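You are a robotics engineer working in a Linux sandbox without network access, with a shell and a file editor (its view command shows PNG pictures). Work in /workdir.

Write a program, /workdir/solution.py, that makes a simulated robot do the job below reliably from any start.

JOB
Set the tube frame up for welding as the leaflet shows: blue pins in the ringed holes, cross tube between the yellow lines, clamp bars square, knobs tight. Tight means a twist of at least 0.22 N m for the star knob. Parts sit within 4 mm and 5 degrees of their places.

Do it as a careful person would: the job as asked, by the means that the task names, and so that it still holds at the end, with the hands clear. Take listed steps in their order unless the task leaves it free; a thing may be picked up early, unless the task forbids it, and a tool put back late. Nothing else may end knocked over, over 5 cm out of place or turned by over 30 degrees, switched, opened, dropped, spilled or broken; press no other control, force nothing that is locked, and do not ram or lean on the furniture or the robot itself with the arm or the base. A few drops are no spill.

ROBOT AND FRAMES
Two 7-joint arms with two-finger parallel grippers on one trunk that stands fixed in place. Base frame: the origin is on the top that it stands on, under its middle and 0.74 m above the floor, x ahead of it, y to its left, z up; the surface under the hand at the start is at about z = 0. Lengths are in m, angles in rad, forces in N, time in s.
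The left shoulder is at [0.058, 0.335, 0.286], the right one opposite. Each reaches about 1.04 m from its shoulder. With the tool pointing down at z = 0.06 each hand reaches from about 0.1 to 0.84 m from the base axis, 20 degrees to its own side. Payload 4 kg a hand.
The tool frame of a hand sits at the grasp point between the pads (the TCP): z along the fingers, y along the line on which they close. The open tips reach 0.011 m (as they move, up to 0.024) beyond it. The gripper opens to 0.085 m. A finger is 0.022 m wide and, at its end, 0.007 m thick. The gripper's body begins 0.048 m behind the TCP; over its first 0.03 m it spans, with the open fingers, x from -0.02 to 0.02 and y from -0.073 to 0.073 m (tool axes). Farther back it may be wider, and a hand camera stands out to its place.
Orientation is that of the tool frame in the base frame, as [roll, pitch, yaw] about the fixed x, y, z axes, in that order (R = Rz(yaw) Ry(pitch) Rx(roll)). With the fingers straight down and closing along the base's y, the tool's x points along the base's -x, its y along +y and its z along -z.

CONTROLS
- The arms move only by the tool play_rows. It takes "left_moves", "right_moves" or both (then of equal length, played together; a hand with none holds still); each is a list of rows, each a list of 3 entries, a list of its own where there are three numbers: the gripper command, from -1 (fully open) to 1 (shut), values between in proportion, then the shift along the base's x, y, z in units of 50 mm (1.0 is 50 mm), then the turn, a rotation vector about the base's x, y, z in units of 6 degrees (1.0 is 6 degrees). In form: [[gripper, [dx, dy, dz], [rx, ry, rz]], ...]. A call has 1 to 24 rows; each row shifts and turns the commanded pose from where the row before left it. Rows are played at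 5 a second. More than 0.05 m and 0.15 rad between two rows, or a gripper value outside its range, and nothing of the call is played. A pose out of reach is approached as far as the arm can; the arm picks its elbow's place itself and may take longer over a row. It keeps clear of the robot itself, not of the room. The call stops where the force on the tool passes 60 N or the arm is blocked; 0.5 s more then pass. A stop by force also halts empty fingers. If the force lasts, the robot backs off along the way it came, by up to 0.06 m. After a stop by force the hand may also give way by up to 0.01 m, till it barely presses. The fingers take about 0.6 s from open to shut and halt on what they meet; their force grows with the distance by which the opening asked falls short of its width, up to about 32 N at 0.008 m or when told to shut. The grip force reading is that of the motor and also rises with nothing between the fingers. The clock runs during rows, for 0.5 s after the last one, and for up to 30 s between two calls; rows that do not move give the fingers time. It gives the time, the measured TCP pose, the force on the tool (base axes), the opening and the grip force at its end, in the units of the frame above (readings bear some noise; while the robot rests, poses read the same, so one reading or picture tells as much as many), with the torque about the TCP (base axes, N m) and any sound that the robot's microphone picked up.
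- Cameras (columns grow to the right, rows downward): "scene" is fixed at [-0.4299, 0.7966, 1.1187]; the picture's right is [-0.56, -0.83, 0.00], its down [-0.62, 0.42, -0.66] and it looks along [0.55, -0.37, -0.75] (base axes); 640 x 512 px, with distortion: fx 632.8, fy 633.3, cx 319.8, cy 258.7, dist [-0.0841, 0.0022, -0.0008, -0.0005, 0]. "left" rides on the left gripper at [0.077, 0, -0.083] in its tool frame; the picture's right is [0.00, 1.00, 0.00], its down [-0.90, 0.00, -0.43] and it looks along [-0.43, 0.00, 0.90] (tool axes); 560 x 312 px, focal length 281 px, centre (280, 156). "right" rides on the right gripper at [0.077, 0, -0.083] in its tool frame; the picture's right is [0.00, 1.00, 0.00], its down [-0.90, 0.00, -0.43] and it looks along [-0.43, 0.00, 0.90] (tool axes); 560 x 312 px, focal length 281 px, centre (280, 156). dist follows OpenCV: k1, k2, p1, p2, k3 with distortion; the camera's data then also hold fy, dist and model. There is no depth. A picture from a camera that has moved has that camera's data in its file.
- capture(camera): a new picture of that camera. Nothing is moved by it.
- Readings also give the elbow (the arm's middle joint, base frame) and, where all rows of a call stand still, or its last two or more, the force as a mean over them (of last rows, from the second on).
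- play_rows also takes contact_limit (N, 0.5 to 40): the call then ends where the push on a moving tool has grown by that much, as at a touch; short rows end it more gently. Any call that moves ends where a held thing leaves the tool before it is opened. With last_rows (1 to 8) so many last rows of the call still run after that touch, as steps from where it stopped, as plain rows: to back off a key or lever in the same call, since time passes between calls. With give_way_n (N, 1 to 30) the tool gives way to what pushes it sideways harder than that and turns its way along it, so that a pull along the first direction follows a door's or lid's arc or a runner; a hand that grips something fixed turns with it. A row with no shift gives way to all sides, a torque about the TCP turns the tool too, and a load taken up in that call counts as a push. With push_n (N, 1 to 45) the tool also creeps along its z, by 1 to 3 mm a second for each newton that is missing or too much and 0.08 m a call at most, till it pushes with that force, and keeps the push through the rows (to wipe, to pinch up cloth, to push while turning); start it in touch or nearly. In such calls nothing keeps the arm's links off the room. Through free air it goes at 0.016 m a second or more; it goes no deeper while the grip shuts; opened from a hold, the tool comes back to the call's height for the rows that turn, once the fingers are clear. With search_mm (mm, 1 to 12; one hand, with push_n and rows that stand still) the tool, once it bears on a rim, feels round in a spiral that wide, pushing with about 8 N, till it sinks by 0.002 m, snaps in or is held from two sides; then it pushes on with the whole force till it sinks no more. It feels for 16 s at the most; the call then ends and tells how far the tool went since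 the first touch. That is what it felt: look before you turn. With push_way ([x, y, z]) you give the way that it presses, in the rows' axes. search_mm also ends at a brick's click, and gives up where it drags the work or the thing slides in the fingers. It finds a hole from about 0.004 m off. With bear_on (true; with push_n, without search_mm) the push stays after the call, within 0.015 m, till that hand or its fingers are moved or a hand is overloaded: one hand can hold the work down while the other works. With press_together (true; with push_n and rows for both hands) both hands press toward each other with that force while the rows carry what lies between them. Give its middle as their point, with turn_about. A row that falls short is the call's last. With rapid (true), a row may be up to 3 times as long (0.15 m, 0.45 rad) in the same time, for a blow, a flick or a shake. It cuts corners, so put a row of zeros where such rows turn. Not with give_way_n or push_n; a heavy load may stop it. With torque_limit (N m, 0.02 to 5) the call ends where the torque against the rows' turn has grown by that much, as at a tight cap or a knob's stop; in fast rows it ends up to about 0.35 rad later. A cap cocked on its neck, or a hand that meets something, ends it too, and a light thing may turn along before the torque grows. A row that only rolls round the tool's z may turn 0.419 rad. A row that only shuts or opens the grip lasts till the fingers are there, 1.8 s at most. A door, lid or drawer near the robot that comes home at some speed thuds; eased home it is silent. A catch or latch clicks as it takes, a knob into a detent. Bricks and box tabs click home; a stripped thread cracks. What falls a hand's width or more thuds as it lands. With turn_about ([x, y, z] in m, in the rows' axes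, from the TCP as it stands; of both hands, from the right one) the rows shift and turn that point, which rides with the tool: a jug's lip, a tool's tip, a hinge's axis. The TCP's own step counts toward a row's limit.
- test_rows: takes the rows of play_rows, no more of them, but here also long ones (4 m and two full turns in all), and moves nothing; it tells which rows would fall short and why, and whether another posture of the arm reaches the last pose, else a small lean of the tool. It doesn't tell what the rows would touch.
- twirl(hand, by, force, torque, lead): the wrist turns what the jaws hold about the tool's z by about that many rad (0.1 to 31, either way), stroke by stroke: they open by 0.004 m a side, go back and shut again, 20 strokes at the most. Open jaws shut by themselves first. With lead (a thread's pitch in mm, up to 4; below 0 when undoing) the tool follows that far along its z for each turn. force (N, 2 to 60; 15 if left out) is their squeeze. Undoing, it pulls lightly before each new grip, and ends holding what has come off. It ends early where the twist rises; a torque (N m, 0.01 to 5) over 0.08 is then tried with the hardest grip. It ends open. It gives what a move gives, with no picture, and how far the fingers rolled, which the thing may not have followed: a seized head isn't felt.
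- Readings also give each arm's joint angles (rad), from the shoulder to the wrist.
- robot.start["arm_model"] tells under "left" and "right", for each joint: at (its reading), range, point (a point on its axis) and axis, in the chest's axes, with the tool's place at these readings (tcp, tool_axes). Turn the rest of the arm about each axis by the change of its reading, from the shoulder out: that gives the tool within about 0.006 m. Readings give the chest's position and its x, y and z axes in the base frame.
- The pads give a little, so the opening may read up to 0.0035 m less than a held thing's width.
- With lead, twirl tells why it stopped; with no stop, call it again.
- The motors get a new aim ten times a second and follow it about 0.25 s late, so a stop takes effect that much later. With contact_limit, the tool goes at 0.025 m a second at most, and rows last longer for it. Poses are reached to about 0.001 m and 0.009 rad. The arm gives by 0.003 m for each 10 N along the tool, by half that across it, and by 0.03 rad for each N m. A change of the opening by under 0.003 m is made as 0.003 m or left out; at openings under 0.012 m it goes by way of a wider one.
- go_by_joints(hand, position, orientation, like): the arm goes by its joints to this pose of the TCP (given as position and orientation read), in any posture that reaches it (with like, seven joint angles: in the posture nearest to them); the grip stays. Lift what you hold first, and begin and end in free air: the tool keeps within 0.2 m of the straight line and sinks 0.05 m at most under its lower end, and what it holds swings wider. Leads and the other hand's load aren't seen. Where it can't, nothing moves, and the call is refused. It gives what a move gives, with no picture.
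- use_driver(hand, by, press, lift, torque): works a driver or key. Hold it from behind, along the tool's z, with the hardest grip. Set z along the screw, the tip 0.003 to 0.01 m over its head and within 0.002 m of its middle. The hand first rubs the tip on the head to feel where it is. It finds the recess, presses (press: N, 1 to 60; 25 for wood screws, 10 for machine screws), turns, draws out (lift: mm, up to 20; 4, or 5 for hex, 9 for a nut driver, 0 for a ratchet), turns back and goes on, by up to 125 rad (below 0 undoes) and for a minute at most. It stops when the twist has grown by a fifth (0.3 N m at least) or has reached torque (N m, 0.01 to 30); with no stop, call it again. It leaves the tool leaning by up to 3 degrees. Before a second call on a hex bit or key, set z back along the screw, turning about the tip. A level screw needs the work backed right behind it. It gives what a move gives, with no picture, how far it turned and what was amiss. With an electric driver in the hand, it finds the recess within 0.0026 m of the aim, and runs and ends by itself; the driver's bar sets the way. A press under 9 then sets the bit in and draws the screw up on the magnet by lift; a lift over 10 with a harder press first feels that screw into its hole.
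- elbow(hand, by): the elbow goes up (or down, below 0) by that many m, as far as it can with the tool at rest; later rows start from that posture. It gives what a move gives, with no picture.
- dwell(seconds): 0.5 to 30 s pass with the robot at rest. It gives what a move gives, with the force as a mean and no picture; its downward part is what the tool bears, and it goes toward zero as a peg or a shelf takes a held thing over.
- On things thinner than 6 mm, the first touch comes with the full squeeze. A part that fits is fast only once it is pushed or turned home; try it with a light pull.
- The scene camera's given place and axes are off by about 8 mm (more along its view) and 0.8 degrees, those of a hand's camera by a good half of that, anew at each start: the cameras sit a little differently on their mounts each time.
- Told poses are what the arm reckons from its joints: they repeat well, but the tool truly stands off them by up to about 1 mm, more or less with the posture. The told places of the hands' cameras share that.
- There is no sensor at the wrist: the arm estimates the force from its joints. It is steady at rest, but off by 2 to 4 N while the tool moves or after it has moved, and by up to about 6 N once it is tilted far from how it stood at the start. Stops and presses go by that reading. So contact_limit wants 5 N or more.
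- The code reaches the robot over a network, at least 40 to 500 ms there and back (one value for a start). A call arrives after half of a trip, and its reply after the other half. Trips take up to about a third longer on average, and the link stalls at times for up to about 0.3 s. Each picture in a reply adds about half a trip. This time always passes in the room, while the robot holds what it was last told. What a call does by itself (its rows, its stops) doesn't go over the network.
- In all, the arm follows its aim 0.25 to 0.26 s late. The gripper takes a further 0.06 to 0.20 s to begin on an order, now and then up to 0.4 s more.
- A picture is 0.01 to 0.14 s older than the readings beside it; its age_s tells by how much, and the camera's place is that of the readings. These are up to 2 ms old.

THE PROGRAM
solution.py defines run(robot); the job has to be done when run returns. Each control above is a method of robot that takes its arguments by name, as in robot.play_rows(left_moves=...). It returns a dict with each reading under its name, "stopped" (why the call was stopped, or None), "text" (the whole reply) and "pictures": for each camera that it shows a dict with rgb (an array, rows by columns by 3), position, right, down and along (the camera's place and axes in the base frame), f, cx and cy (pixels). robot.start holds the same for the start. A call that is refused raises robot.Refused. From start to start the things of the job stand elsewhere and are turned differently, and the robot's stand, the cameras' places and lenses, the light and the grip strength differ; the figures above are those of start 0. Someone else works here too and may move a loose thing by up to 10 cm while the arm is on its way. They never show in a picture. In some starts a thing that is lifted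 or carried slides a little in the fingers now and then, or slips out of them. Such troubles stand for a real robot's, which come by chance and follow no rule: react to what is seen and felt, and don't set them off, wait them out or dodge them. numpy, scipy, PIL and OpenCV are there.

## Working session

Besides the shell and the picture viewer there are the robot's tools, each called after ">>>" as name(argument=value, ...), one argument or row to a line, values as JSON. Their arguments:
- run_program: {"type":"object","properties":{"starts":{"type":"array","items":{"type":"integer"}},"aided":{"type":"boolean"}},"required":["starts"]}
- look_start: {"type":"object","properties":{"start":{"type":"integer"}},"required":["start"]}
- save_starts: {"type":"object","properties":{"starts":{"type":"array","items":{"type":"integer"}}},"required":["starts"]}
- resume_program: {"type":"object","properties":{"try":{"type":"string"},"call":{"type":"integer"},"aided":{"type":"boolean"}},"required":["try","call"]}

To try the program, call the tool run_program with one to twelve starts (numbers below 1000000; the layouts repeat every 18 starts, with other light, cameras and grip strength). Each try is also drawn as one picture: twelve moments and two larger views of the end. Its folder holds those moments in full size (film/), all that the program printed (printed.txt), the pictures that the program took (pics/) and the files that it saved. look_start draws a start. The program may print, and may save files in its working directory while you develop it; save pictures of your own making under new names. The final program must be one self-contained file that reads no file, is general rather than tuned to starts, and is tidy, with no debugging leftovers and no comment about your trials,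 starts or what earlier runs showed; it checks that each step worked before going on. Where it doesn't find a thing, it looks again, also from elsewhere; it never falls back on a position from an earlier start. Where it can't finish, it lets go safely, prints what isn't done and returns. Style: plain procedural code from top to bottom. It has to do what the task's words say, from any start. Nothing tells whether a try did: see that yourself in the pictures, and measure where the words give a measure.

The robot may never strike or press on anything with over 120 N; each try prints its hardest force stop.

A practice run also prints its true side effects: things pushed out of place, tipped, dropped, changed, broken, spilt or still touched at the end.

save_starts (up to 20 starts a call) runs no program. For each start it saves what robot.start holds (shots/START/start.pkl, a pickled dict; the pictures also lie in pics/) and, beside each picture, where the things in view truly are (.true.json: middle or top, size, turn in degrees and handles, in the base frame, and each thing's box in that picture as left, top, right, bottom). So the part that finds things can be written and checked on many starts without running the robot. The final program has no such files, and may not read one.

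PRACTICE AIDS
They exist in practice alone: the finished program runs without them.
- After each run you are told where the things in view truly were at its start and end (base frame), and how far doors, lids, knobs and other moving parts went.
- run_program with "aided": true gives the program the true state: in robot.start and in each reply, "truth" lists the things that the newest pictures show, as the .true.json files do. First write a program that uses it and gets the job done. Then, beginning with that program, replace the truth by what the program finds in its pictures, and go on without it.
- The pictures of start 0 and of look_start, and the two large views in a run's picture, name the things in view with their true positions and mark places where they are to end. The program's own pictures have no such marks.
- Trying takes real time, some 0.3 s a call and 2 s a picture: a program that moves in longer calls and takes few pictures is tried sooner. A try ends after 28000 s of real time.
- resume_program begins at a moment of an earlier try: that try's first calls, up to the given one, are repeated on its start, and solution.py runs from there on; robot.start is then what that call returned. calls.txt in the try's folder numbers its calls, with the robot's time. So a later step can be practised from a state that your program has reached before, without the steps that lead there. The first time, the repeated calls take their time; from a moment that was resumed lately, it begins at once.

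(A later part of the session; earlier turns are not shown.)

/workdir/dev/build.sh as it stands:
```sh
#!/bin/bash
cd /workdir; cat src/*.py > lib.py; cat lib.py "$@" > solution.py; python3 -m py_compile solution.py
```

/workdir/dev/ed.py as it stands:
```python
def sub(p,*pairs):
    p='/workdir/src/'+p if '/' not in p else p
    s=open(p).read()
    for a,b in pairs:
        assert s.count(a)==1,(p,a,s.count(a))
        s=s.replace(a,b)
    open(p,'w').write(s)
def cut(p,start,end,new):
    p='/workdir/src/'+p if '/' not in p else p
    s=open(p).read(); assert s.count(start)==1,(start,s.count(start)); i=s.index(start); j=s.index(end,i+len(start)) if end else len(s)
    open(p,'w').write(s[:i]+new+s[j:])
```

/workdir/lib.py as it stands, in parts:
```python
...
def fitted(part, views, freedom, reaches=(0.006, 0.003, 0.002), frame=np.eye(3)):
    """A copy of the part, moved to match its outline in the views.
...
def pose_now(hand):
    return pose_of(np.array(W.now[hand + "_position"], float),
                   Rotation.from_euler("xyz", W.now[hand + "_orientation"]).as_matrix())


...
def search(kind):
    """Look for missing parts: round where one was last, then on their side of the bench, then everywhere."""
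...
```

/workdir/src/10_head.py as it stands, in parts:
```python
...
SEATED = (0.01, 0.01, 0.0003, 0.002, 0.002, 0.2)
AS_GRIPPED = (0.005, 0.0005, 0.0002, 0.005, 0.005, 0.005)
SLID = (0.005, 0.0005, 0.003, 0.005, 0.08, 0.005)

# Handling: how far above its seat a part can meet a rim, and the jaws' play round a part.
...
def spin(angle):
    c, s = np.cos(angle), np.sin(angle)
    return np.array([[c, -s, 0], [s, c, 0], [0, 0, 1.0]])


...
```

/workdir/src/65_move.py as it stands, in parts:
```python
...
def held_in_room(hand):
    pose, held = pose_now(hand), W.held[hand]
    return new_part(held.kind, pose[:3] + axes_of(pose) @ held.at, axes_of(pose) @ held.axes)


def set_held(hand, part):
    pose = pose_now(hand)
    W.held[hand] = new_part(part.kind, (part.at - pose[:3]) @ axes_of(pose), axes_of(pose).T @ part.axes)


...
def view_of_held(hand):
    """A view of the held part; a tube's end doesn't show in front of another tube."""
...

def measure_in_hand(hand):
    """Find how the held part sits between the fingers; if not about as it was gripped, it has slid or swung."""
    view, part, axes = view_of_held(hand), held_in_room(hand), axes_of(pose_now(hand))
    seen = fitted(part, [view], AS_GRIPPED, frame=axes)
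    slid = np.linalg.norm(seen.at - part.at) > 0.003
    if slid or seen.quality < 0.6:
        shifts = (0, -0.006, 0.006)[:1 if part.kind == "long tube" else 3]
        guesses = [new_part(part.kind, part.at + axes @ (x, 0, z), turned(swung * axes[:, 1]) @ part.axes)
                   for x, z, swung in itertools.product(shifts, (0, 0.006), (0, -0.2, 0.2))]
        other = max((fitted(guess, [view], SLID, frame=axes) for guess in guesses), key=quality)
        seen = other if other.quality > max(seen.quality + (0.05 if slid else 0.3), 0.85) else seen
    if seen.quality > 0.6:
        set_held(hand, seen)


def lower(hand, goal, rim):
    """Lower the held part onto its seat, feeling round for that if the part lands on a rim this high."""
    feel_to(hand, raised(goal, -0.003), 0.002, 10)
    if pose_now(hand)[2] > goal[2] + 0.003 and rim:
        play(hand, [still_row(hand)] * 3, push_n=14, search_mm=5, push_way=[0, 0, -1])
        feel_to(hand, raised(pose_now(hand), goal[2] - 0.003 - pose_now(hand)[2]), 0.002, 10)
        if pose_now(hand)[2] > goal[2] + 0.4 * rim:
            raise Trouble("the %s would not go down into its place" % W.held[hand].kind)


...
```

```bash
cd /workdir && python3 - <<'E'
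import glob,re,numpy as np
out=[]
for f in sorted(glob.glob('runs/0*_start*/printed.txt')):
    if int(f[5:8])<16: continue
    L=open(f).read().split('\n')
    for i,l in enumerate(L):
        if 'in hand' in l and 'knob at' in l and i+3<len(L) and 'lowered' in L[i+1] and 'twirl' in L[i+2]:
            z=float(re.search(r'lowered \[(.*?)\]',L[i+1]).group(1).split()[2]); F=re.findall(r'\[(.*?)\]',L[i+1])[-1].split(',')[-1]
            e=re.search(r'err \[(.*?)\]',l); e=float(e.group(1).split()[2]) if e else 0
            out.append((round(z+e,1),z,float(F),f[5:-12]))
for o in sorted(out): print(o[:3],end=' ')
E
```

```text
(-5.7, -3.6, -0.3) (-3.5, 1.0, 7.8) (-2.9, -2.1, 3.2) (-2.8, -1.9, 2.9) (-2.6, -2.0, 3.4) (-2.4, -1.9, 2.2) (-2.4, -1.7, 2.7) (-2.3, -1.6, 2.7) (-2.2, -1.9, 4.3) (-2.2, -1.7, 2.4) (-2.2, -1.7, 5.4) (-2.2, -1.6, 3.8) (-2.2, -1.6, 4.8) (-2.2, -1.5, 2.5) (-2.2, -1.5, 4.3) (-2.1, -1.7, 3.1) (-2.1, -1.6, 3.8) (-2.0, -1.7, 3.1) (-1.9, -1.6, 2.1) (-1.9, -1.6, 2.7) (-1.9, -1.6, 3.3) (-1.9, -1.5, 2.1) (-1.9, -1.5, 2.5) (-1.9, -1.4, 5.0) (-1.8, -1.6, 3.5) (-1.8, -1.6, 4.8) (-1.8, -1.5, 4.1) (-1.8, -1.4, 6.6) (-1.7, -1.6, 3.8) (-1.7, -1.6, 5.0) (-1.7, -1.6, 5.6) (-1.7, -1.5, 3.6) (-1.7, -1.5, 4.3) (-1.7, -1.4, 0.4) (-1.7, -1.4, 1.5) (-1.7, -1.4, 3.1) (-1.7, -1.4, 7.5) (-1.6, -1.8, 1.2) (-1.6, -1.5, 6.1) (-1.6, -1.4, 2.0) (-1.6, -1.3, 3.5) (-1.5, -1.6, 2.0) (-1.5, -1.3, 3.8) (-1.4, -1.6, 2.0) (-1.4, -1.5, 0.4) (-1.4, -1.5, 3.1) (-1.4, -1.3, 1.2) (-1.4, -1.3, 2.7) (-1.4, -1.3, 2.8) (-1.3, -1.4, 3.0) (-1.3, -1.4, 4.6) (-1.3, -1.3, 1.5) (-1.3, -1.3, 1.8) (-1.3, -1.3, 4.1) (-1.2, -1.6, 3.0) (-1.2, -1.6, 4.0) (-1.2, -1.6, 5.0) (-1.2, -1.5, 3.2) (-1.2, -1.5, 3.6) (-1.2, -1.4, 1.6) (-1.2, -1.4, 4.7) (-1.2, -1.3, 2.4) (-1.2, -1.2, 1.2) (-1.2, -1.2, 4.8) (-1.1, -1.5, 2.4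) (-1.1, -1.5, 3.5) (-1.1, -1.5, 4.6) (-1.0, -1.4, 3.0) (-1.0, -1.3, 2.9) (-1.0, -1.2, 2.5) (-0.9, -1.1, 4.3) (-0.8, -1.4, 4.8) (-0.8, -1.3, 5.1) (-0.8, -1.2, 1.7) (-0.8, -1.2, 4.7) (-0.7, -1.4, 4.2) (-0.7, -1.3, 2.8) (-0.6, -1.3, 3.9) (-0.6, -1.2, 1.7) (-0.4, 2.4, 8.6) (1.5, 0.2, 3.1) (132.0, -1.7, 3.1) 
```

```bash
cd /workdir/dev && python3 - <<'E'
from ed import sub
import re
s=open('/workdir/src/65_move.py').read()
a=s.index('def measure_in_hand'); b=s.index('def lower(')
s=s[:a]+'''def measure_in_hand(hand):
    """Find how the held part sits between the fingers: it may have slid down or, if held off its middle, swung."""
    view, part, pose = view_of_held(hand), held_in_room(hand), pose_now(hand)
    swing = 2 * np.linalg.norm((part.at - pose[:3])[:2])
    seen = fitted(part, [view], np.add(HELD, (0, 0, 0, 0, swing, 0)), frame=spin(pose[3]))
    if seen.quality > 0.6:
        set_held(hand, seen)


'''+s[b:]
s=s.replace("if pose_now(hand)[2] > goal[2] + 0.003 and rim:","if rim and pose_now(hand)[2] > goal[2] + min(0.003, 0.2 * rim):")
open('/workdir/src/65_move.py','w').write(s)
s=open('/workdir/src/10_head.py').read()
s=s.replace('''AS_GRIPPED = (0.005, 0.0005, 0.0002, 0.005, 0.005, 0.005)
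SLID = (0.005, 0.0005, 0.003, 0.005, 0.08, 0.005)
''','''HELD = (0.0005, 0.0005, 0.002, 0.005, 0.005, 0.005)
''')
open('/workdir/src/10_head.py','w').write(s)
E
cd .. && grep -n "AS_GRIPPED\|SLID" src/*.py; sed -n '/^\[280/,/^\[400/p' runs/041_start107/printed.txt | cut -c1-210 | head -40
```

```text
[280 455s p44]   check BAD [2.5 0.4 0.1 0.8] long tube at [0.4284 0.154  0.0461] yaw -96.2 up 1.000 q1.00 s0.95 sure | err [0.4 0.  0.1] mm tilt 0 yaw 84.0
[280 455s p44] MOVE long tube (0, 0.0775) left cost 0.09 pick [ 0.4284  0.154   0.0639  1.463  -0.      0.    ] put [ 0.4283  0.1565  0.0638  1.4621 -0.      0.    ] play 0.016 direct cpu 0.0
[280 455s p44]   adjust
[285 464s p45]   again long tube at [0.4283 0.154  0.0461] yaw -96.1 up 1.000 q1.00 s0.95 sure | err [0.3 0.  0.1] mm tilt 0 yaw 84.0
[292 474s p45]   picked gap 0.02 held [-0.      0.      0.0172]
[294 477s p45]   slid [-0.4  0.3  0.   0.4 -0.  -0.6] [-2.5, -2.5, 0.6]
[300 486s p47]   check OK [0.4 0.4 0.1 0.1] long tube at [0.4287 0.1569 0.0461] yaw -96.2 up 1.000 q1.00 s0.97 sure | err [-0.3 -0.1  0.1] mm tilt 0 yaw 84.0
[300 486s p47] MOVE long tube (0, -0.0775) left cost 3.74 pick [ 0.3815  0.7375  0.0295  3.1124 -0.2    -0.    ] put [ 0.161  -0.1362  0.0295 -0.1086 -0.2    -0.    ] play 0.008 DETOUR cpu 0.4
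[304 493s p48]   again long tube at [0.465  0.7359 0.01  ] yaw -1.4 up 1.000 q0.94 s0.98 sure | err [ 0.  -0.1 -0. ] mm tilt 0 yaw 178.0
[312 504s p48]   picked gap 0.02 held [ 0.0778 -0.      0.036 ]
[320 521s p49]   in hand [-1.6  0.1 -0. ] turn [ 0. -0. -0.]  long tube at [ 0.0789 -0.1277  0.0794] yaw 173.8 up 1.000 q0.00 s0.00 | err [ 1.9  0.3 -0.6] mm tilt 0 yaw -6.0
[327 532s p49]   lowered [ 0.3 -0.9 -0.3 -2.8 -3.7 -1.7] [1.0, 1.3, 5.5]
[329 536s p49] examine long tube at [ 0.0782 -0.1279  0.01  ] yaw 173.6 up 1.000 q0.00 s0.00 | err [ 1.2 -0.9  0. ] mm tilt 0 yaw -7.0
[339 554s p51]    -> long tube at [ 0.0761 -0.1271  0.01  ] yaw 173.7 up 1.000 q0.88 s1.00 sure | err [-0.9 -0.1  0. ] mm tilt 0 yaw -7.0
[339 554s p51] MOVE long tube (0, -0.0775) left cost 0.41 pick [ 0.0796 -0.1275  0.0295  3.0313  0.2    -0.    ] put [0.2738 0.1698 0.0655 1.4621 0.2    0.    ] play 0.016 direct cpu 0.0
[343 561s p52]   again long tube at [ 0.0761 -0.1275  0.01  ] yaw 173.3 up 1.000 q0.88 s1.00 sure | err [-0.9 -0.5  0. ] mm tilt 0 yaw -7.0
[347 567s p52]   picked gap 0.02 held [0.0005 0.     0.0205]
[351 574s p53]   in hand [0. 0. 0.] turn [0. 0. 0.] NOT SEEN long tube at [0.2737 0.1737 0.1146] yaw 83.7 up 1.000 q0.00 s0.00 | err [-0.3  0.7 -0.4] mm tilt 1 yaw -96.0
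[357 585s p53]   lowered [ 0.1 -0.7 -0.2 -6.6 -1.  -1.6] [0.7, -0.9, 2.6]
[360 590s p53]   slid [ 0.1  0.3 -0.3  0.4  1.  -3.6] [4.4, 0.0, 3.7]
[367 600s p55]   check OK [0.  0.4 0.1 0.3] long tube at [0.2737 0.1733 0.0461] yaw 83.8 up 1.000 q1.00 s0.97 sure | err [-0.3 -0.7  0.1] mm tilt 0 yaw -96.0
[367 600s p55] MOVE short tube (0.1275, 0) left cost 0.51 pick [0.4683 0.4159 0.0295 1.7957 0.2    0.    ] put [0.3827 0.0332 0.0655 3.0329 0.2    0.    ] play 0.016 direct cpu 0.1
[371 608s p56]   again short tube at [0.4577 0.4595 0.01  ] yaw 102.8 up 1.000 q1.00 s1.00 sure | err [-0.3 -0.5  0. ] mm tilt 0 yaw -77.0
[375 614s p56]   picked gap 0.02 held [-0.0407  0.      0.0282]
[379 621s p57]   in hand [ 0.7 -0.1  0. ] turn [-0.  0. -0.]  short tube at [0.3377 0.0373 0.1165] yaw 173.7 up 1.000 q0.00 s0.00 | err [ 1.7  0.3 -0.5] mm tilt 1 yaw -5.0
[384 631s p57]   lowered [ 0.4 -0.3  0.  -3.2 -1.  -0.2] [-1.6, 2.8, 7.0]
[389 637s p58]   check OK [0.1 0.2 0.  5.8] short tube at [0.3374 0.0384 0.046 ] yaw 173.4 up 1.000 q1.00 s0.57 sure | err [ 0.4  0.4 -0. ] mm tilt 0 yaw -6.0
[389 637s p58] MOVE short tube (-0.1275, 0) left cost 0.76 pick [ 0.3153  0.5012  0.0302 -1.0748  0.4    -0.    ] put [0.4144 0.2863 0.0662 3.0329 0.4    0.    ] play 0.016 direct cpu 0.0
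[397 650s p59]   again short tube at [0.3373 0.4581 0.01  ] yaw 118.3 up 1.000 q1.00 s0.82 sure | err [-0.7  1.1  0. ] mm tilt 0 yaw -62.0
[405 661s p59]   picked gap 0.02 held [-0.0379  0.      0.0377]
[411 671s p60]   in hand [0. 0. 0.] turn [0. 0. 0.] NOT SEEN short tube at [0.3651 0.2917 0.1158] yaw -6.2 up 1.000 q0.00 s0.00 | err [ 0.1 -0.3 -0.2] mm tilt 0 yaw 174.0
[415 680s p60]   lowered [ 0.6  0.1  0.1  2.6 -2.  -3.6] [0.2, 3.3, 9.3]
[420 686s p61]   check OK [0.  0.7 0.  1.3] short tube at [0.365  0.2909 0.046 ] yaw -6.3 up 1.000 q0.91 s0.44 sure | err [-0.  -1.1  0. ] mm tilt 0 yaw 174.0
[420 686s p61] MOVE cross tube (0, 0) left cost 0.13 pick [ 0.5401  0.3985  0.0295 -1.5454  0.2    -0.    ] put [ 0.3547  0.1645  0.0655  3.0329  0.2    -0.    ] play 0.016 direct cpu 0.0
[424 694s p62]   again cross tube at [0.5406 0.3951 0.01  ] yaw 91.6 up 1.000 q0.92 s1.00 sure | err [0.6 0.1 0. ] mm tilt 0 yaw -89.0
[428 700s p62]   picked gap 0.02 held [0.001  0.     0.0194]
[432 708s p63]   in hand [ 0.6 -0.  -0. ] turn [-0.  -0.2 -0. ]  cross tube at [0.3525 0.1644 0.1162] yaw 173.8 up 1.000 q0.00 s0.00 | err [ 0.5 -0.6  0.2] mm tilt 1 yaw 174.0
[439 719s p63]   lowered [ 0.9 -0.3 -0.1  2.7  0.4 -3.6] [-0.4, 2.9, 5.7]
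[444 726s p64]   check OK [0.3 0.4 0.  0.4] cross tube at [0.3516 0.1653 0.046 ] yaw -6.2 up 1.000 q1.00 s0.73 sure | err [0.6 0.3 0. ] mm tilt 0 yaw 174.0
[444 726s p64] review
```

```bash
cd /workdir && sed -n 52,210p src/60_grip.py; sed -n '/^\[2[0-9][0-9].*MOVE long/,/examine short/p' runs/041_start101/printed.txt | cut -c1-200 | head -60
```

```text
def hold_costs(hand, part, lying, setting_down, play):
    """For each grip and alike turn: the tool's pose on a part, and what it costs (inf where it can't be had).

    lying is the known part that is meant, and so no obstacle; play is how much wider the jaws stand.
    """
    grips, frames = W.grips[part.kind], part.axes @ alike_turns(part.kind, setting_down)
    at, axes = part.at + np.einsum("sij,gj->gsi", frames, grips.at), frames @ grips.axes[:, None]
    poses, costs = np.zeros(at.shape[:2] + (6,)), np.full(at.shape[:2], np.inf)
    blocks = obstacles(lying)
    blocks = blocks[[block_distances(part.at, other[None]) < 0.33 for other in blocks]]
    for width in np.unique(grips.width):
        some = (axes[..., 2, 2] < -0.35) & (np.abs(axes[..., 2, 1]) < 0.85) & (grips.width == width)[:, None]
        if not some.any():
            continue
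        poses[some] = pose_of(at[some], axes[some])
        reach = np.full(some.shape, -1.0)
        reach[some] = np.minimum(ease(hand, poses[some]), ease(hand, raised(poses[some], HOVER)))
        some &= reach > 0.03
        if not some.any():
            continue
        low, over, high = (clearance(balls_at(raised(poses[some], rise), hand_balls(width + play)), blocks)
                           for rise in (0, 0.006, HOVER))
        cost = (3 * np.maximum(0.35 - reach[some], 0) + 120 * np.maximum(0.0075 - over, 0) + 20 * np.maximum(0.02 - high, 0)
                + 1.5 * (1 + axes[some][:, 2, 2]) + 3 * np.abs(axes[some][:, 2, 1]) + refused_cost(hand, poses[some]))
        costs[some] = np.where((low > 0.001) & (high > 0.004), cost, np.inf)
    return poses, costs


def refused_cost(hand, poses):
    """A cost for being like a pose at which this arm has failed."""
    cost = np.zeros(len(poses))
    for pose in W.refused[hand]:
        apart = np.linalg.norm(wrist_of(hand, poses) - wrist_of(hand, pose), axis=1) / 0.07
        cost += 1.5 * np.exp(-apart ** 2 - (wrap(poses[:, 3] - pose[3]) / 0.8) ** 2)
    return cost


def on_edge(part):
    """Whether a tube or bar has rolled off the side that it belongs on."""
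    return part.kind not in ROUND and abs(part.axes[2, 1]) > 0.5


def tipping(part):
    """Whether a tube or bar stands on a corner, so that it tips when it is let go."""
    return on_edge(part) and abs(part.axes[2, 1]) < 0.9


def release_play(target):
    return 0.004 if tipping(target) else RELEASE_PLAY


def best_move(hand, part, picks, target, screwed=False):
    """The cheapest way for this hand to take a part and set it down as the target; None if there is none."""
    grips, (pick_poses, pick_costs) = W.grips[part.kind], picks
    put_poses, put_costs = hold_costs(hand, target, part, True, release_play(target))
    if screwed:
        put_costs[grips.axes[:, 2, 2] > -0.999] = np.inf
    roll = np.abs(twist_of(hand, pick_poses.reshape(-1, 6)).reshape(pick_costs.shape)[:, :, None]
                  - twist_of(hand, put_poses.reshape(-1, 6)).reshape(put_costs.shape)[:, None])
    total = grips.cost[:, None, None] + pick_costs[:, :, None] + put_costs[:, None] + 0.04 * roll
    grip, pick, put = np.unravel_index(np.argmin(total), total.shape)
    if np.isinf(total.min()):
        return None
    return SimpleNamespace(hand=hand, part=part, grip=grip, pick=pick_poses[grip, pick], put=put_poses[grip, put],
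                           target=target, cost=total.min() + 0.1 * (hand != W.active))


def direct_moves(part, place, play):
    moves = [best_move(hand, part, hold_costs(hand, part, part, False, play), target_of(place, hand), place.kind == "knob")
             for hand in HANDS]
    return [move for move in moves if move]


def free_spots(part):
    """Free spots of the bench, the handiest first."""
    spots = on_plate([(u, v) for u in np.arange(-0.48, 0.49, 0.04) for v in np.arange(-0.32, 0.2, 0.04)]) * [1, 1, 0]
    room = clearance(np.pad(spots + 0.005 * UP, ((0, 0), (0, 1)))[:, None], things_on_bench(part))
    chosen = []
    for k in np.argsort(np.linalg.norm(spots - on_plate((0, 0)), axis=1) - 1.5 * np.minimum(room, 0.09)):
        if room[k] > 0.05 and all(np.linalg.norm(spots[k] - spot) > 0.1 for spot in chosen):
            chosen.append(spots[k])
    return chosen[:8]


def things_on_bench(but):
    return np.array([other for other in obstacles(but) if other[5] > 0])


def rests_for(part):
    """How a part may be let go on the bench, and how it then lies, as turns from upright; the best first.

    A tube or bar that has rolled over can't be turned all the way back; it is let go where it tips the right way.
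    """
    if part.kind in ROUND:
        tilts = (0, np.pi / 2, np.pi) if part.kind == "pin" else (0, KNOB_SLANT, np.pi / 2, np.pi)
        return [(turned([0, -tilt, 0]),) * 2 for tilt in tilts]
    rolls = np.array([(0, 0), (0.66, 0), (np.pi / 2, np.pi / 2)]) * np.sign(part.axes[2, 1])
    return [(turned([loosed, 0, 0]), turned([rest, 0, 0])) for loosed, rest in (rolls[1:] if on_edge(part) else rolls[:1])]


def detour_moves(part, place, play):
    """Moves to a free spot, where the part lies better and can be got at."""
    picks, moves = {hand: hold_costs(hand, part, part, False, play) for hand in HANDS}, []
    hands = [hand for hand in HANDS if np.isfinite(picks[hand][1]).any()]
    for rank, turns in enumerate(rests_for(part) if hands else ()):
        yaws = [0] if part.kind in ROUND and abs(turns[0][2, 2]) > 0.99 else W.plate[2] + np.arange(8) * np.pi / 4
        for spot, yaw in itertools.product(free_spots(part), yaws):
            loosed, rest = (new_part(part.kind, spot, spin(yaw) @ turn) for turn in turns)
            for pose in (loosed, rest):
                pose.at[2] = 0.004 * tipping(pose) - corners_of(pose)[:, 2].min()
            if clearance(part_balls(rest), things_on_bench(part)) > 0.02:
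                first = [move for move in (best_move(hand, part, picks[hand], loosed) for hand in hands) if move]
                onward = [move.cost for move in direct_moves(rest, place, PICK_PLAY)] if first else []
                for move in first:
                    move.cost += rank + min(onward, default=4.0 if rest.axes[2, 2] > part.axes[2, 2] + 0.3 else 10.0)
                moves += first
            if sum(move.cost < 10.0 for move in moves) > 8:
                return moves
    return moves


def has_way(move):
    """Whether there is a clear way to the part, and with it to its target."""
    hand, grips = move.hand, W.grips[move.part.kind]
    over_pick, over_put, width = raised(move.pick, HOVER), raised(move.put, HOVER), grips.width[move.grip]
    laden_balls = laden(width, as_held(move.part.kind, move.grip))
    if way_between(hand, pose_now(hand), over_pick, hand_balls(width + move.play), obstacles()) is None:
        W.refused[hand].append(move.pick)
    elif way_between(hand, over_pick, over_put, laden_balls, obstacles(move.part)) is None:
        W.refused[hand] += [move.pick, move.put]
    else:
        return True
    return False


def as_held(kind, grip):
    """A part in the tool's frame, in this grip."""
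    at, axes = W.grips[kind].at[grip], W.grips[kind].axes[grip]
    return new_part(kind, -at @ axes, axes.T)


def choose_move(parts, place, ways=(direct_moves, detour_moves), plays=(PICK_PLAY, 0.008)):
    """A move that takes one of the parts to the place, or else nearer to that; None if there is none."""
    for moves_for, play in itertools.product(ways, plays):
        for _ in range(6):
            moves = [move for part in parts for move in moves_for(part, place, play)]
            if not moves:
                break
            move = min(moves, key=lambda move: move.cost)
            move.play, move.place = play, place if moves_for is direct_moves else None
            if has_way(move):
                return move
    return None
[236 323s p40] MOVE long tube (0, 0.0775) left cost 0.20 pick [ 0.2653  0.6358  0.0295 -2.9413  0.2    -0.    ] put [0.4186 0.1597 0.0655 1.6933 0.2    0.    ] play 0.016 direct cpu 0.1
[248 341s p41]   again long tube at [0.2617 0.6357 0.01  ] yaw 11.3 up 1.000 q1.00 s1.00 sure | err [-1.3 -0.3 -0. ] mm tilt 0 yaw -169.0
[253 347s p41]   picked gap 0.0198 held [0.0006 0.     0.0198]
[257 354s p42]   in hand [-0.2  0.  -0. ] turn [-0.  0. -0.]  long tube at [0.4184 0.1624 0.1164] yaw -83.0 up 1.000 q0.00 s0.00 | err [-0.6  1.4 -0.6] mm tilt 0 yaw 97.0
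[263 363s p42]   lowered [ 0.6 -0.3  0.   1.7  0.9  0.6] [-2.2, 0.9, 5.7]
[266 367s p42]   slid [-0.1 -0.4 -0.1 -0.3 -1.1  0.6] [-2.5, 0.2, 5.5]
[272 374s p44]   check BAD [1.5 0.4 0.1 4.6] long tube at [0.4188 0.1618 0.0461] yaw -82.7 up 1.000 q0.96 s0.93 sure | err [-0.2 -0.2  0.1] mm tilt 0 yaw 97.0
[272 374s p44] MOVE long tube (0, 0.0775) left cost 0.09 pick [0.4192 0.1583 0.0656 1.6979 0.2    0.    ] put [0.4186 0.1597 0.0655 1.6933 0.2    0.    ] play 0.016 direct cpu 0.0
[272 374s p44]   adjust
[276 380s p45]   again long tube at [0.419  0.1618 0.0461] yaw -82.8 up 1.000 q0.96 s0.93 sure | err [ 0.  -0.2  0.1] mm tilt 0 yaw 97.0
[281 386s p45]   picked gap 0.0198 held [0.0003 0.     0.0204]
[284 390s p45]   slid [-0.1  0.7  0.   1.3 -3.  -1.6] [-1.9, 0.0, 0.4]
[290 397s p47]   check OK [0.6 0.5 0.1 3.9] long tube at [0.4186 0.1639 0.0461] yaw -82.8 up 1.000 q0.96 s0.93 sure | err [-0.4 -0.1  0.1] mm tilt 0 yaw 97.0
[290 397s p47] MOVE long tube (0, -0.0775) left cost 0.11 pick [ 0.4397  0.5964  0.0295 -2.9862  0.2    -0.    ] put [0.2648 0.1408 0.0655 1.6933 0.2    0.    ] play 0.016 direct cpu 0.1
[294 402s p48]   again long tube at [0.4361 0.5962 0.01  ] yaw -171.7 up 1.000 q0.98 s1.00 sure | err [-2.9  0.2 -0. ] mm tilt 0 yaw 8.0
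[302 412s p48]   picked gap 0.0198 held [0.0005 0.     0.0197]
[309 422s p49]   in hand [0.1 0.1 0. ] turn [ 0. -0. -0.]  long tube at [0.2647 0.1438 0.1158] yaw 96.9 up 1.000 q0.00 s0.00 | err [-0.3  1.8 -0.2] mm tilt 1 yaw -83.0
[314 430s p49]   lowered [-0.2 -0.3  0.1 -2.2 -1.  -5.7] [2.7, 0.1, 4.0]
[317 433s p49]   slid [-0.   0.4  0.2 -0.2 -3.   1.5] [3.5, -0.8, 4.1]
[324 442s p51]   check BAD [1.7 1.1 0.2 0.3] long tube at [0.2635 0.1425 0.0462] yaw 97.0 up 1.000 q0.96 s0.93 sure | err [-0.5  0.5  0.2] mm tilt 0 yaw -83.0
[324 442s p51] MOVE long tube (0, -0.0775) right cost 0.10 pick [ 0.2635  0.1425  0.0639 -1.4481 -0.      0.    ] put [ 0.2648  0.1436  0.0638 -1.4533 -0.      0.    ] play 0.016 direct cpu 0.0
[324 442s p51]   adjust
[337 464s p52]   again long tube at [0.2639 0.1426 0.0462] yaw 96.4 up 1.000 q0.96 s0.93 sure | err [-0.1  0.6  0.2] mm tilt 0 yaw -83.0
[341 470s p52]   picked gap 0.0198 held [0.0007 0.     0.0175]
[344 473s p52]   slid [ 0.6  0.1  0.4 -0.3 -0.   0.4] [4.2, -2.1, 0.7]
[350 480s p54]   check BAD [0.9 0.5 0.  0. ] long tube at [0.2645 0.1427 0.046 ] yaw 96.7 up 1.000 q0.98 s0.95 sure | err [ 0.5 -0.3  0. ] mm tilt 0 yaw -83.0
[350 480s p54] MOVE long tube (0, -0.0775) right cost 0.00 pick [ 0.2645  0.1427  0.0638 -1.4533 -0.     -0.    ] put [ 0.2648  0.1436  0.0638 -1.4533 -0.      0.    ] play 0.016 direct cpu 0.0
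[350 480s p54]   adjust
[354 485s p55]   again long tube at [0.2639 0.1426 0.046 ] yaw 96.4 up 1.000 q0.98 s0.95 sure | err [-0.1 -0.4  0. ] mm tilt 0 yaw -83.0
[359 491s p55]   picked gap 0.0198 held [-0.0003  0.      0.0177]
[362 494s p55]   slid [ 0.5 -0.6  0.1  1.7 -2.   3.6] [3.4, 1.9, 0.4]
[368 502s p57]   check BAD [0.8 0.3 0.  2.5] long tube at [0.2646 0.1428 0.046 ] yaw 96.6 up 1.000 q0.98 s0.97 sure | err [ 0.6 -0.2  0. ] mm tilt 0 yaw -83.0
[368 502s p57] MOVE long tube (0, -0.0775) right cost 0.00 pick [ 0.2646  0.1428  0.0638 -1.4557 -0.     -0.    ] put [ 0.2648  0.1436  0.0638 -1.4533 -0.      0.    ] play 0.016 direct cpu 0.0
[368 502s p57]   adjust
[372 507s p58]   again long tube at [0.2641 0.1427 0.046 ] yaw 96.3 up 1.000 q0.98 s0.97 sure | err [ 0.1 -0.3  0. ] mm tilt 0 yaw -83.0
[380 516s p58]   picked gap 0.0198 held [0.     0.     0.0177]
[383 519s p58]   slid [ 0.5 -0.3  0.  -0.3  3.   3.6] [5.2, -1.3, 2.6]
[389 526s p60]   check OK [0.2 0.5 0.  1.3] long tube at [0.2644 0.1434 0.046 ] yaw 96.8 up 1.000 q0.98 s0.97 sure | err [ 0.4 -0.6  0. ] mm tilt 0 yaw -83.0
[389 526s p60] examine short tube at [0.3994 0.4635 0.01  ] yaw 87.6 up 1.000 q1.00 s0.69 | err [-1.6 -0.5 -0. ] mm tilt 0 yaw -92.0
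```

```bash
cd /workdir && dev/build.sh dev/log.py
```

```text
(no output)
```

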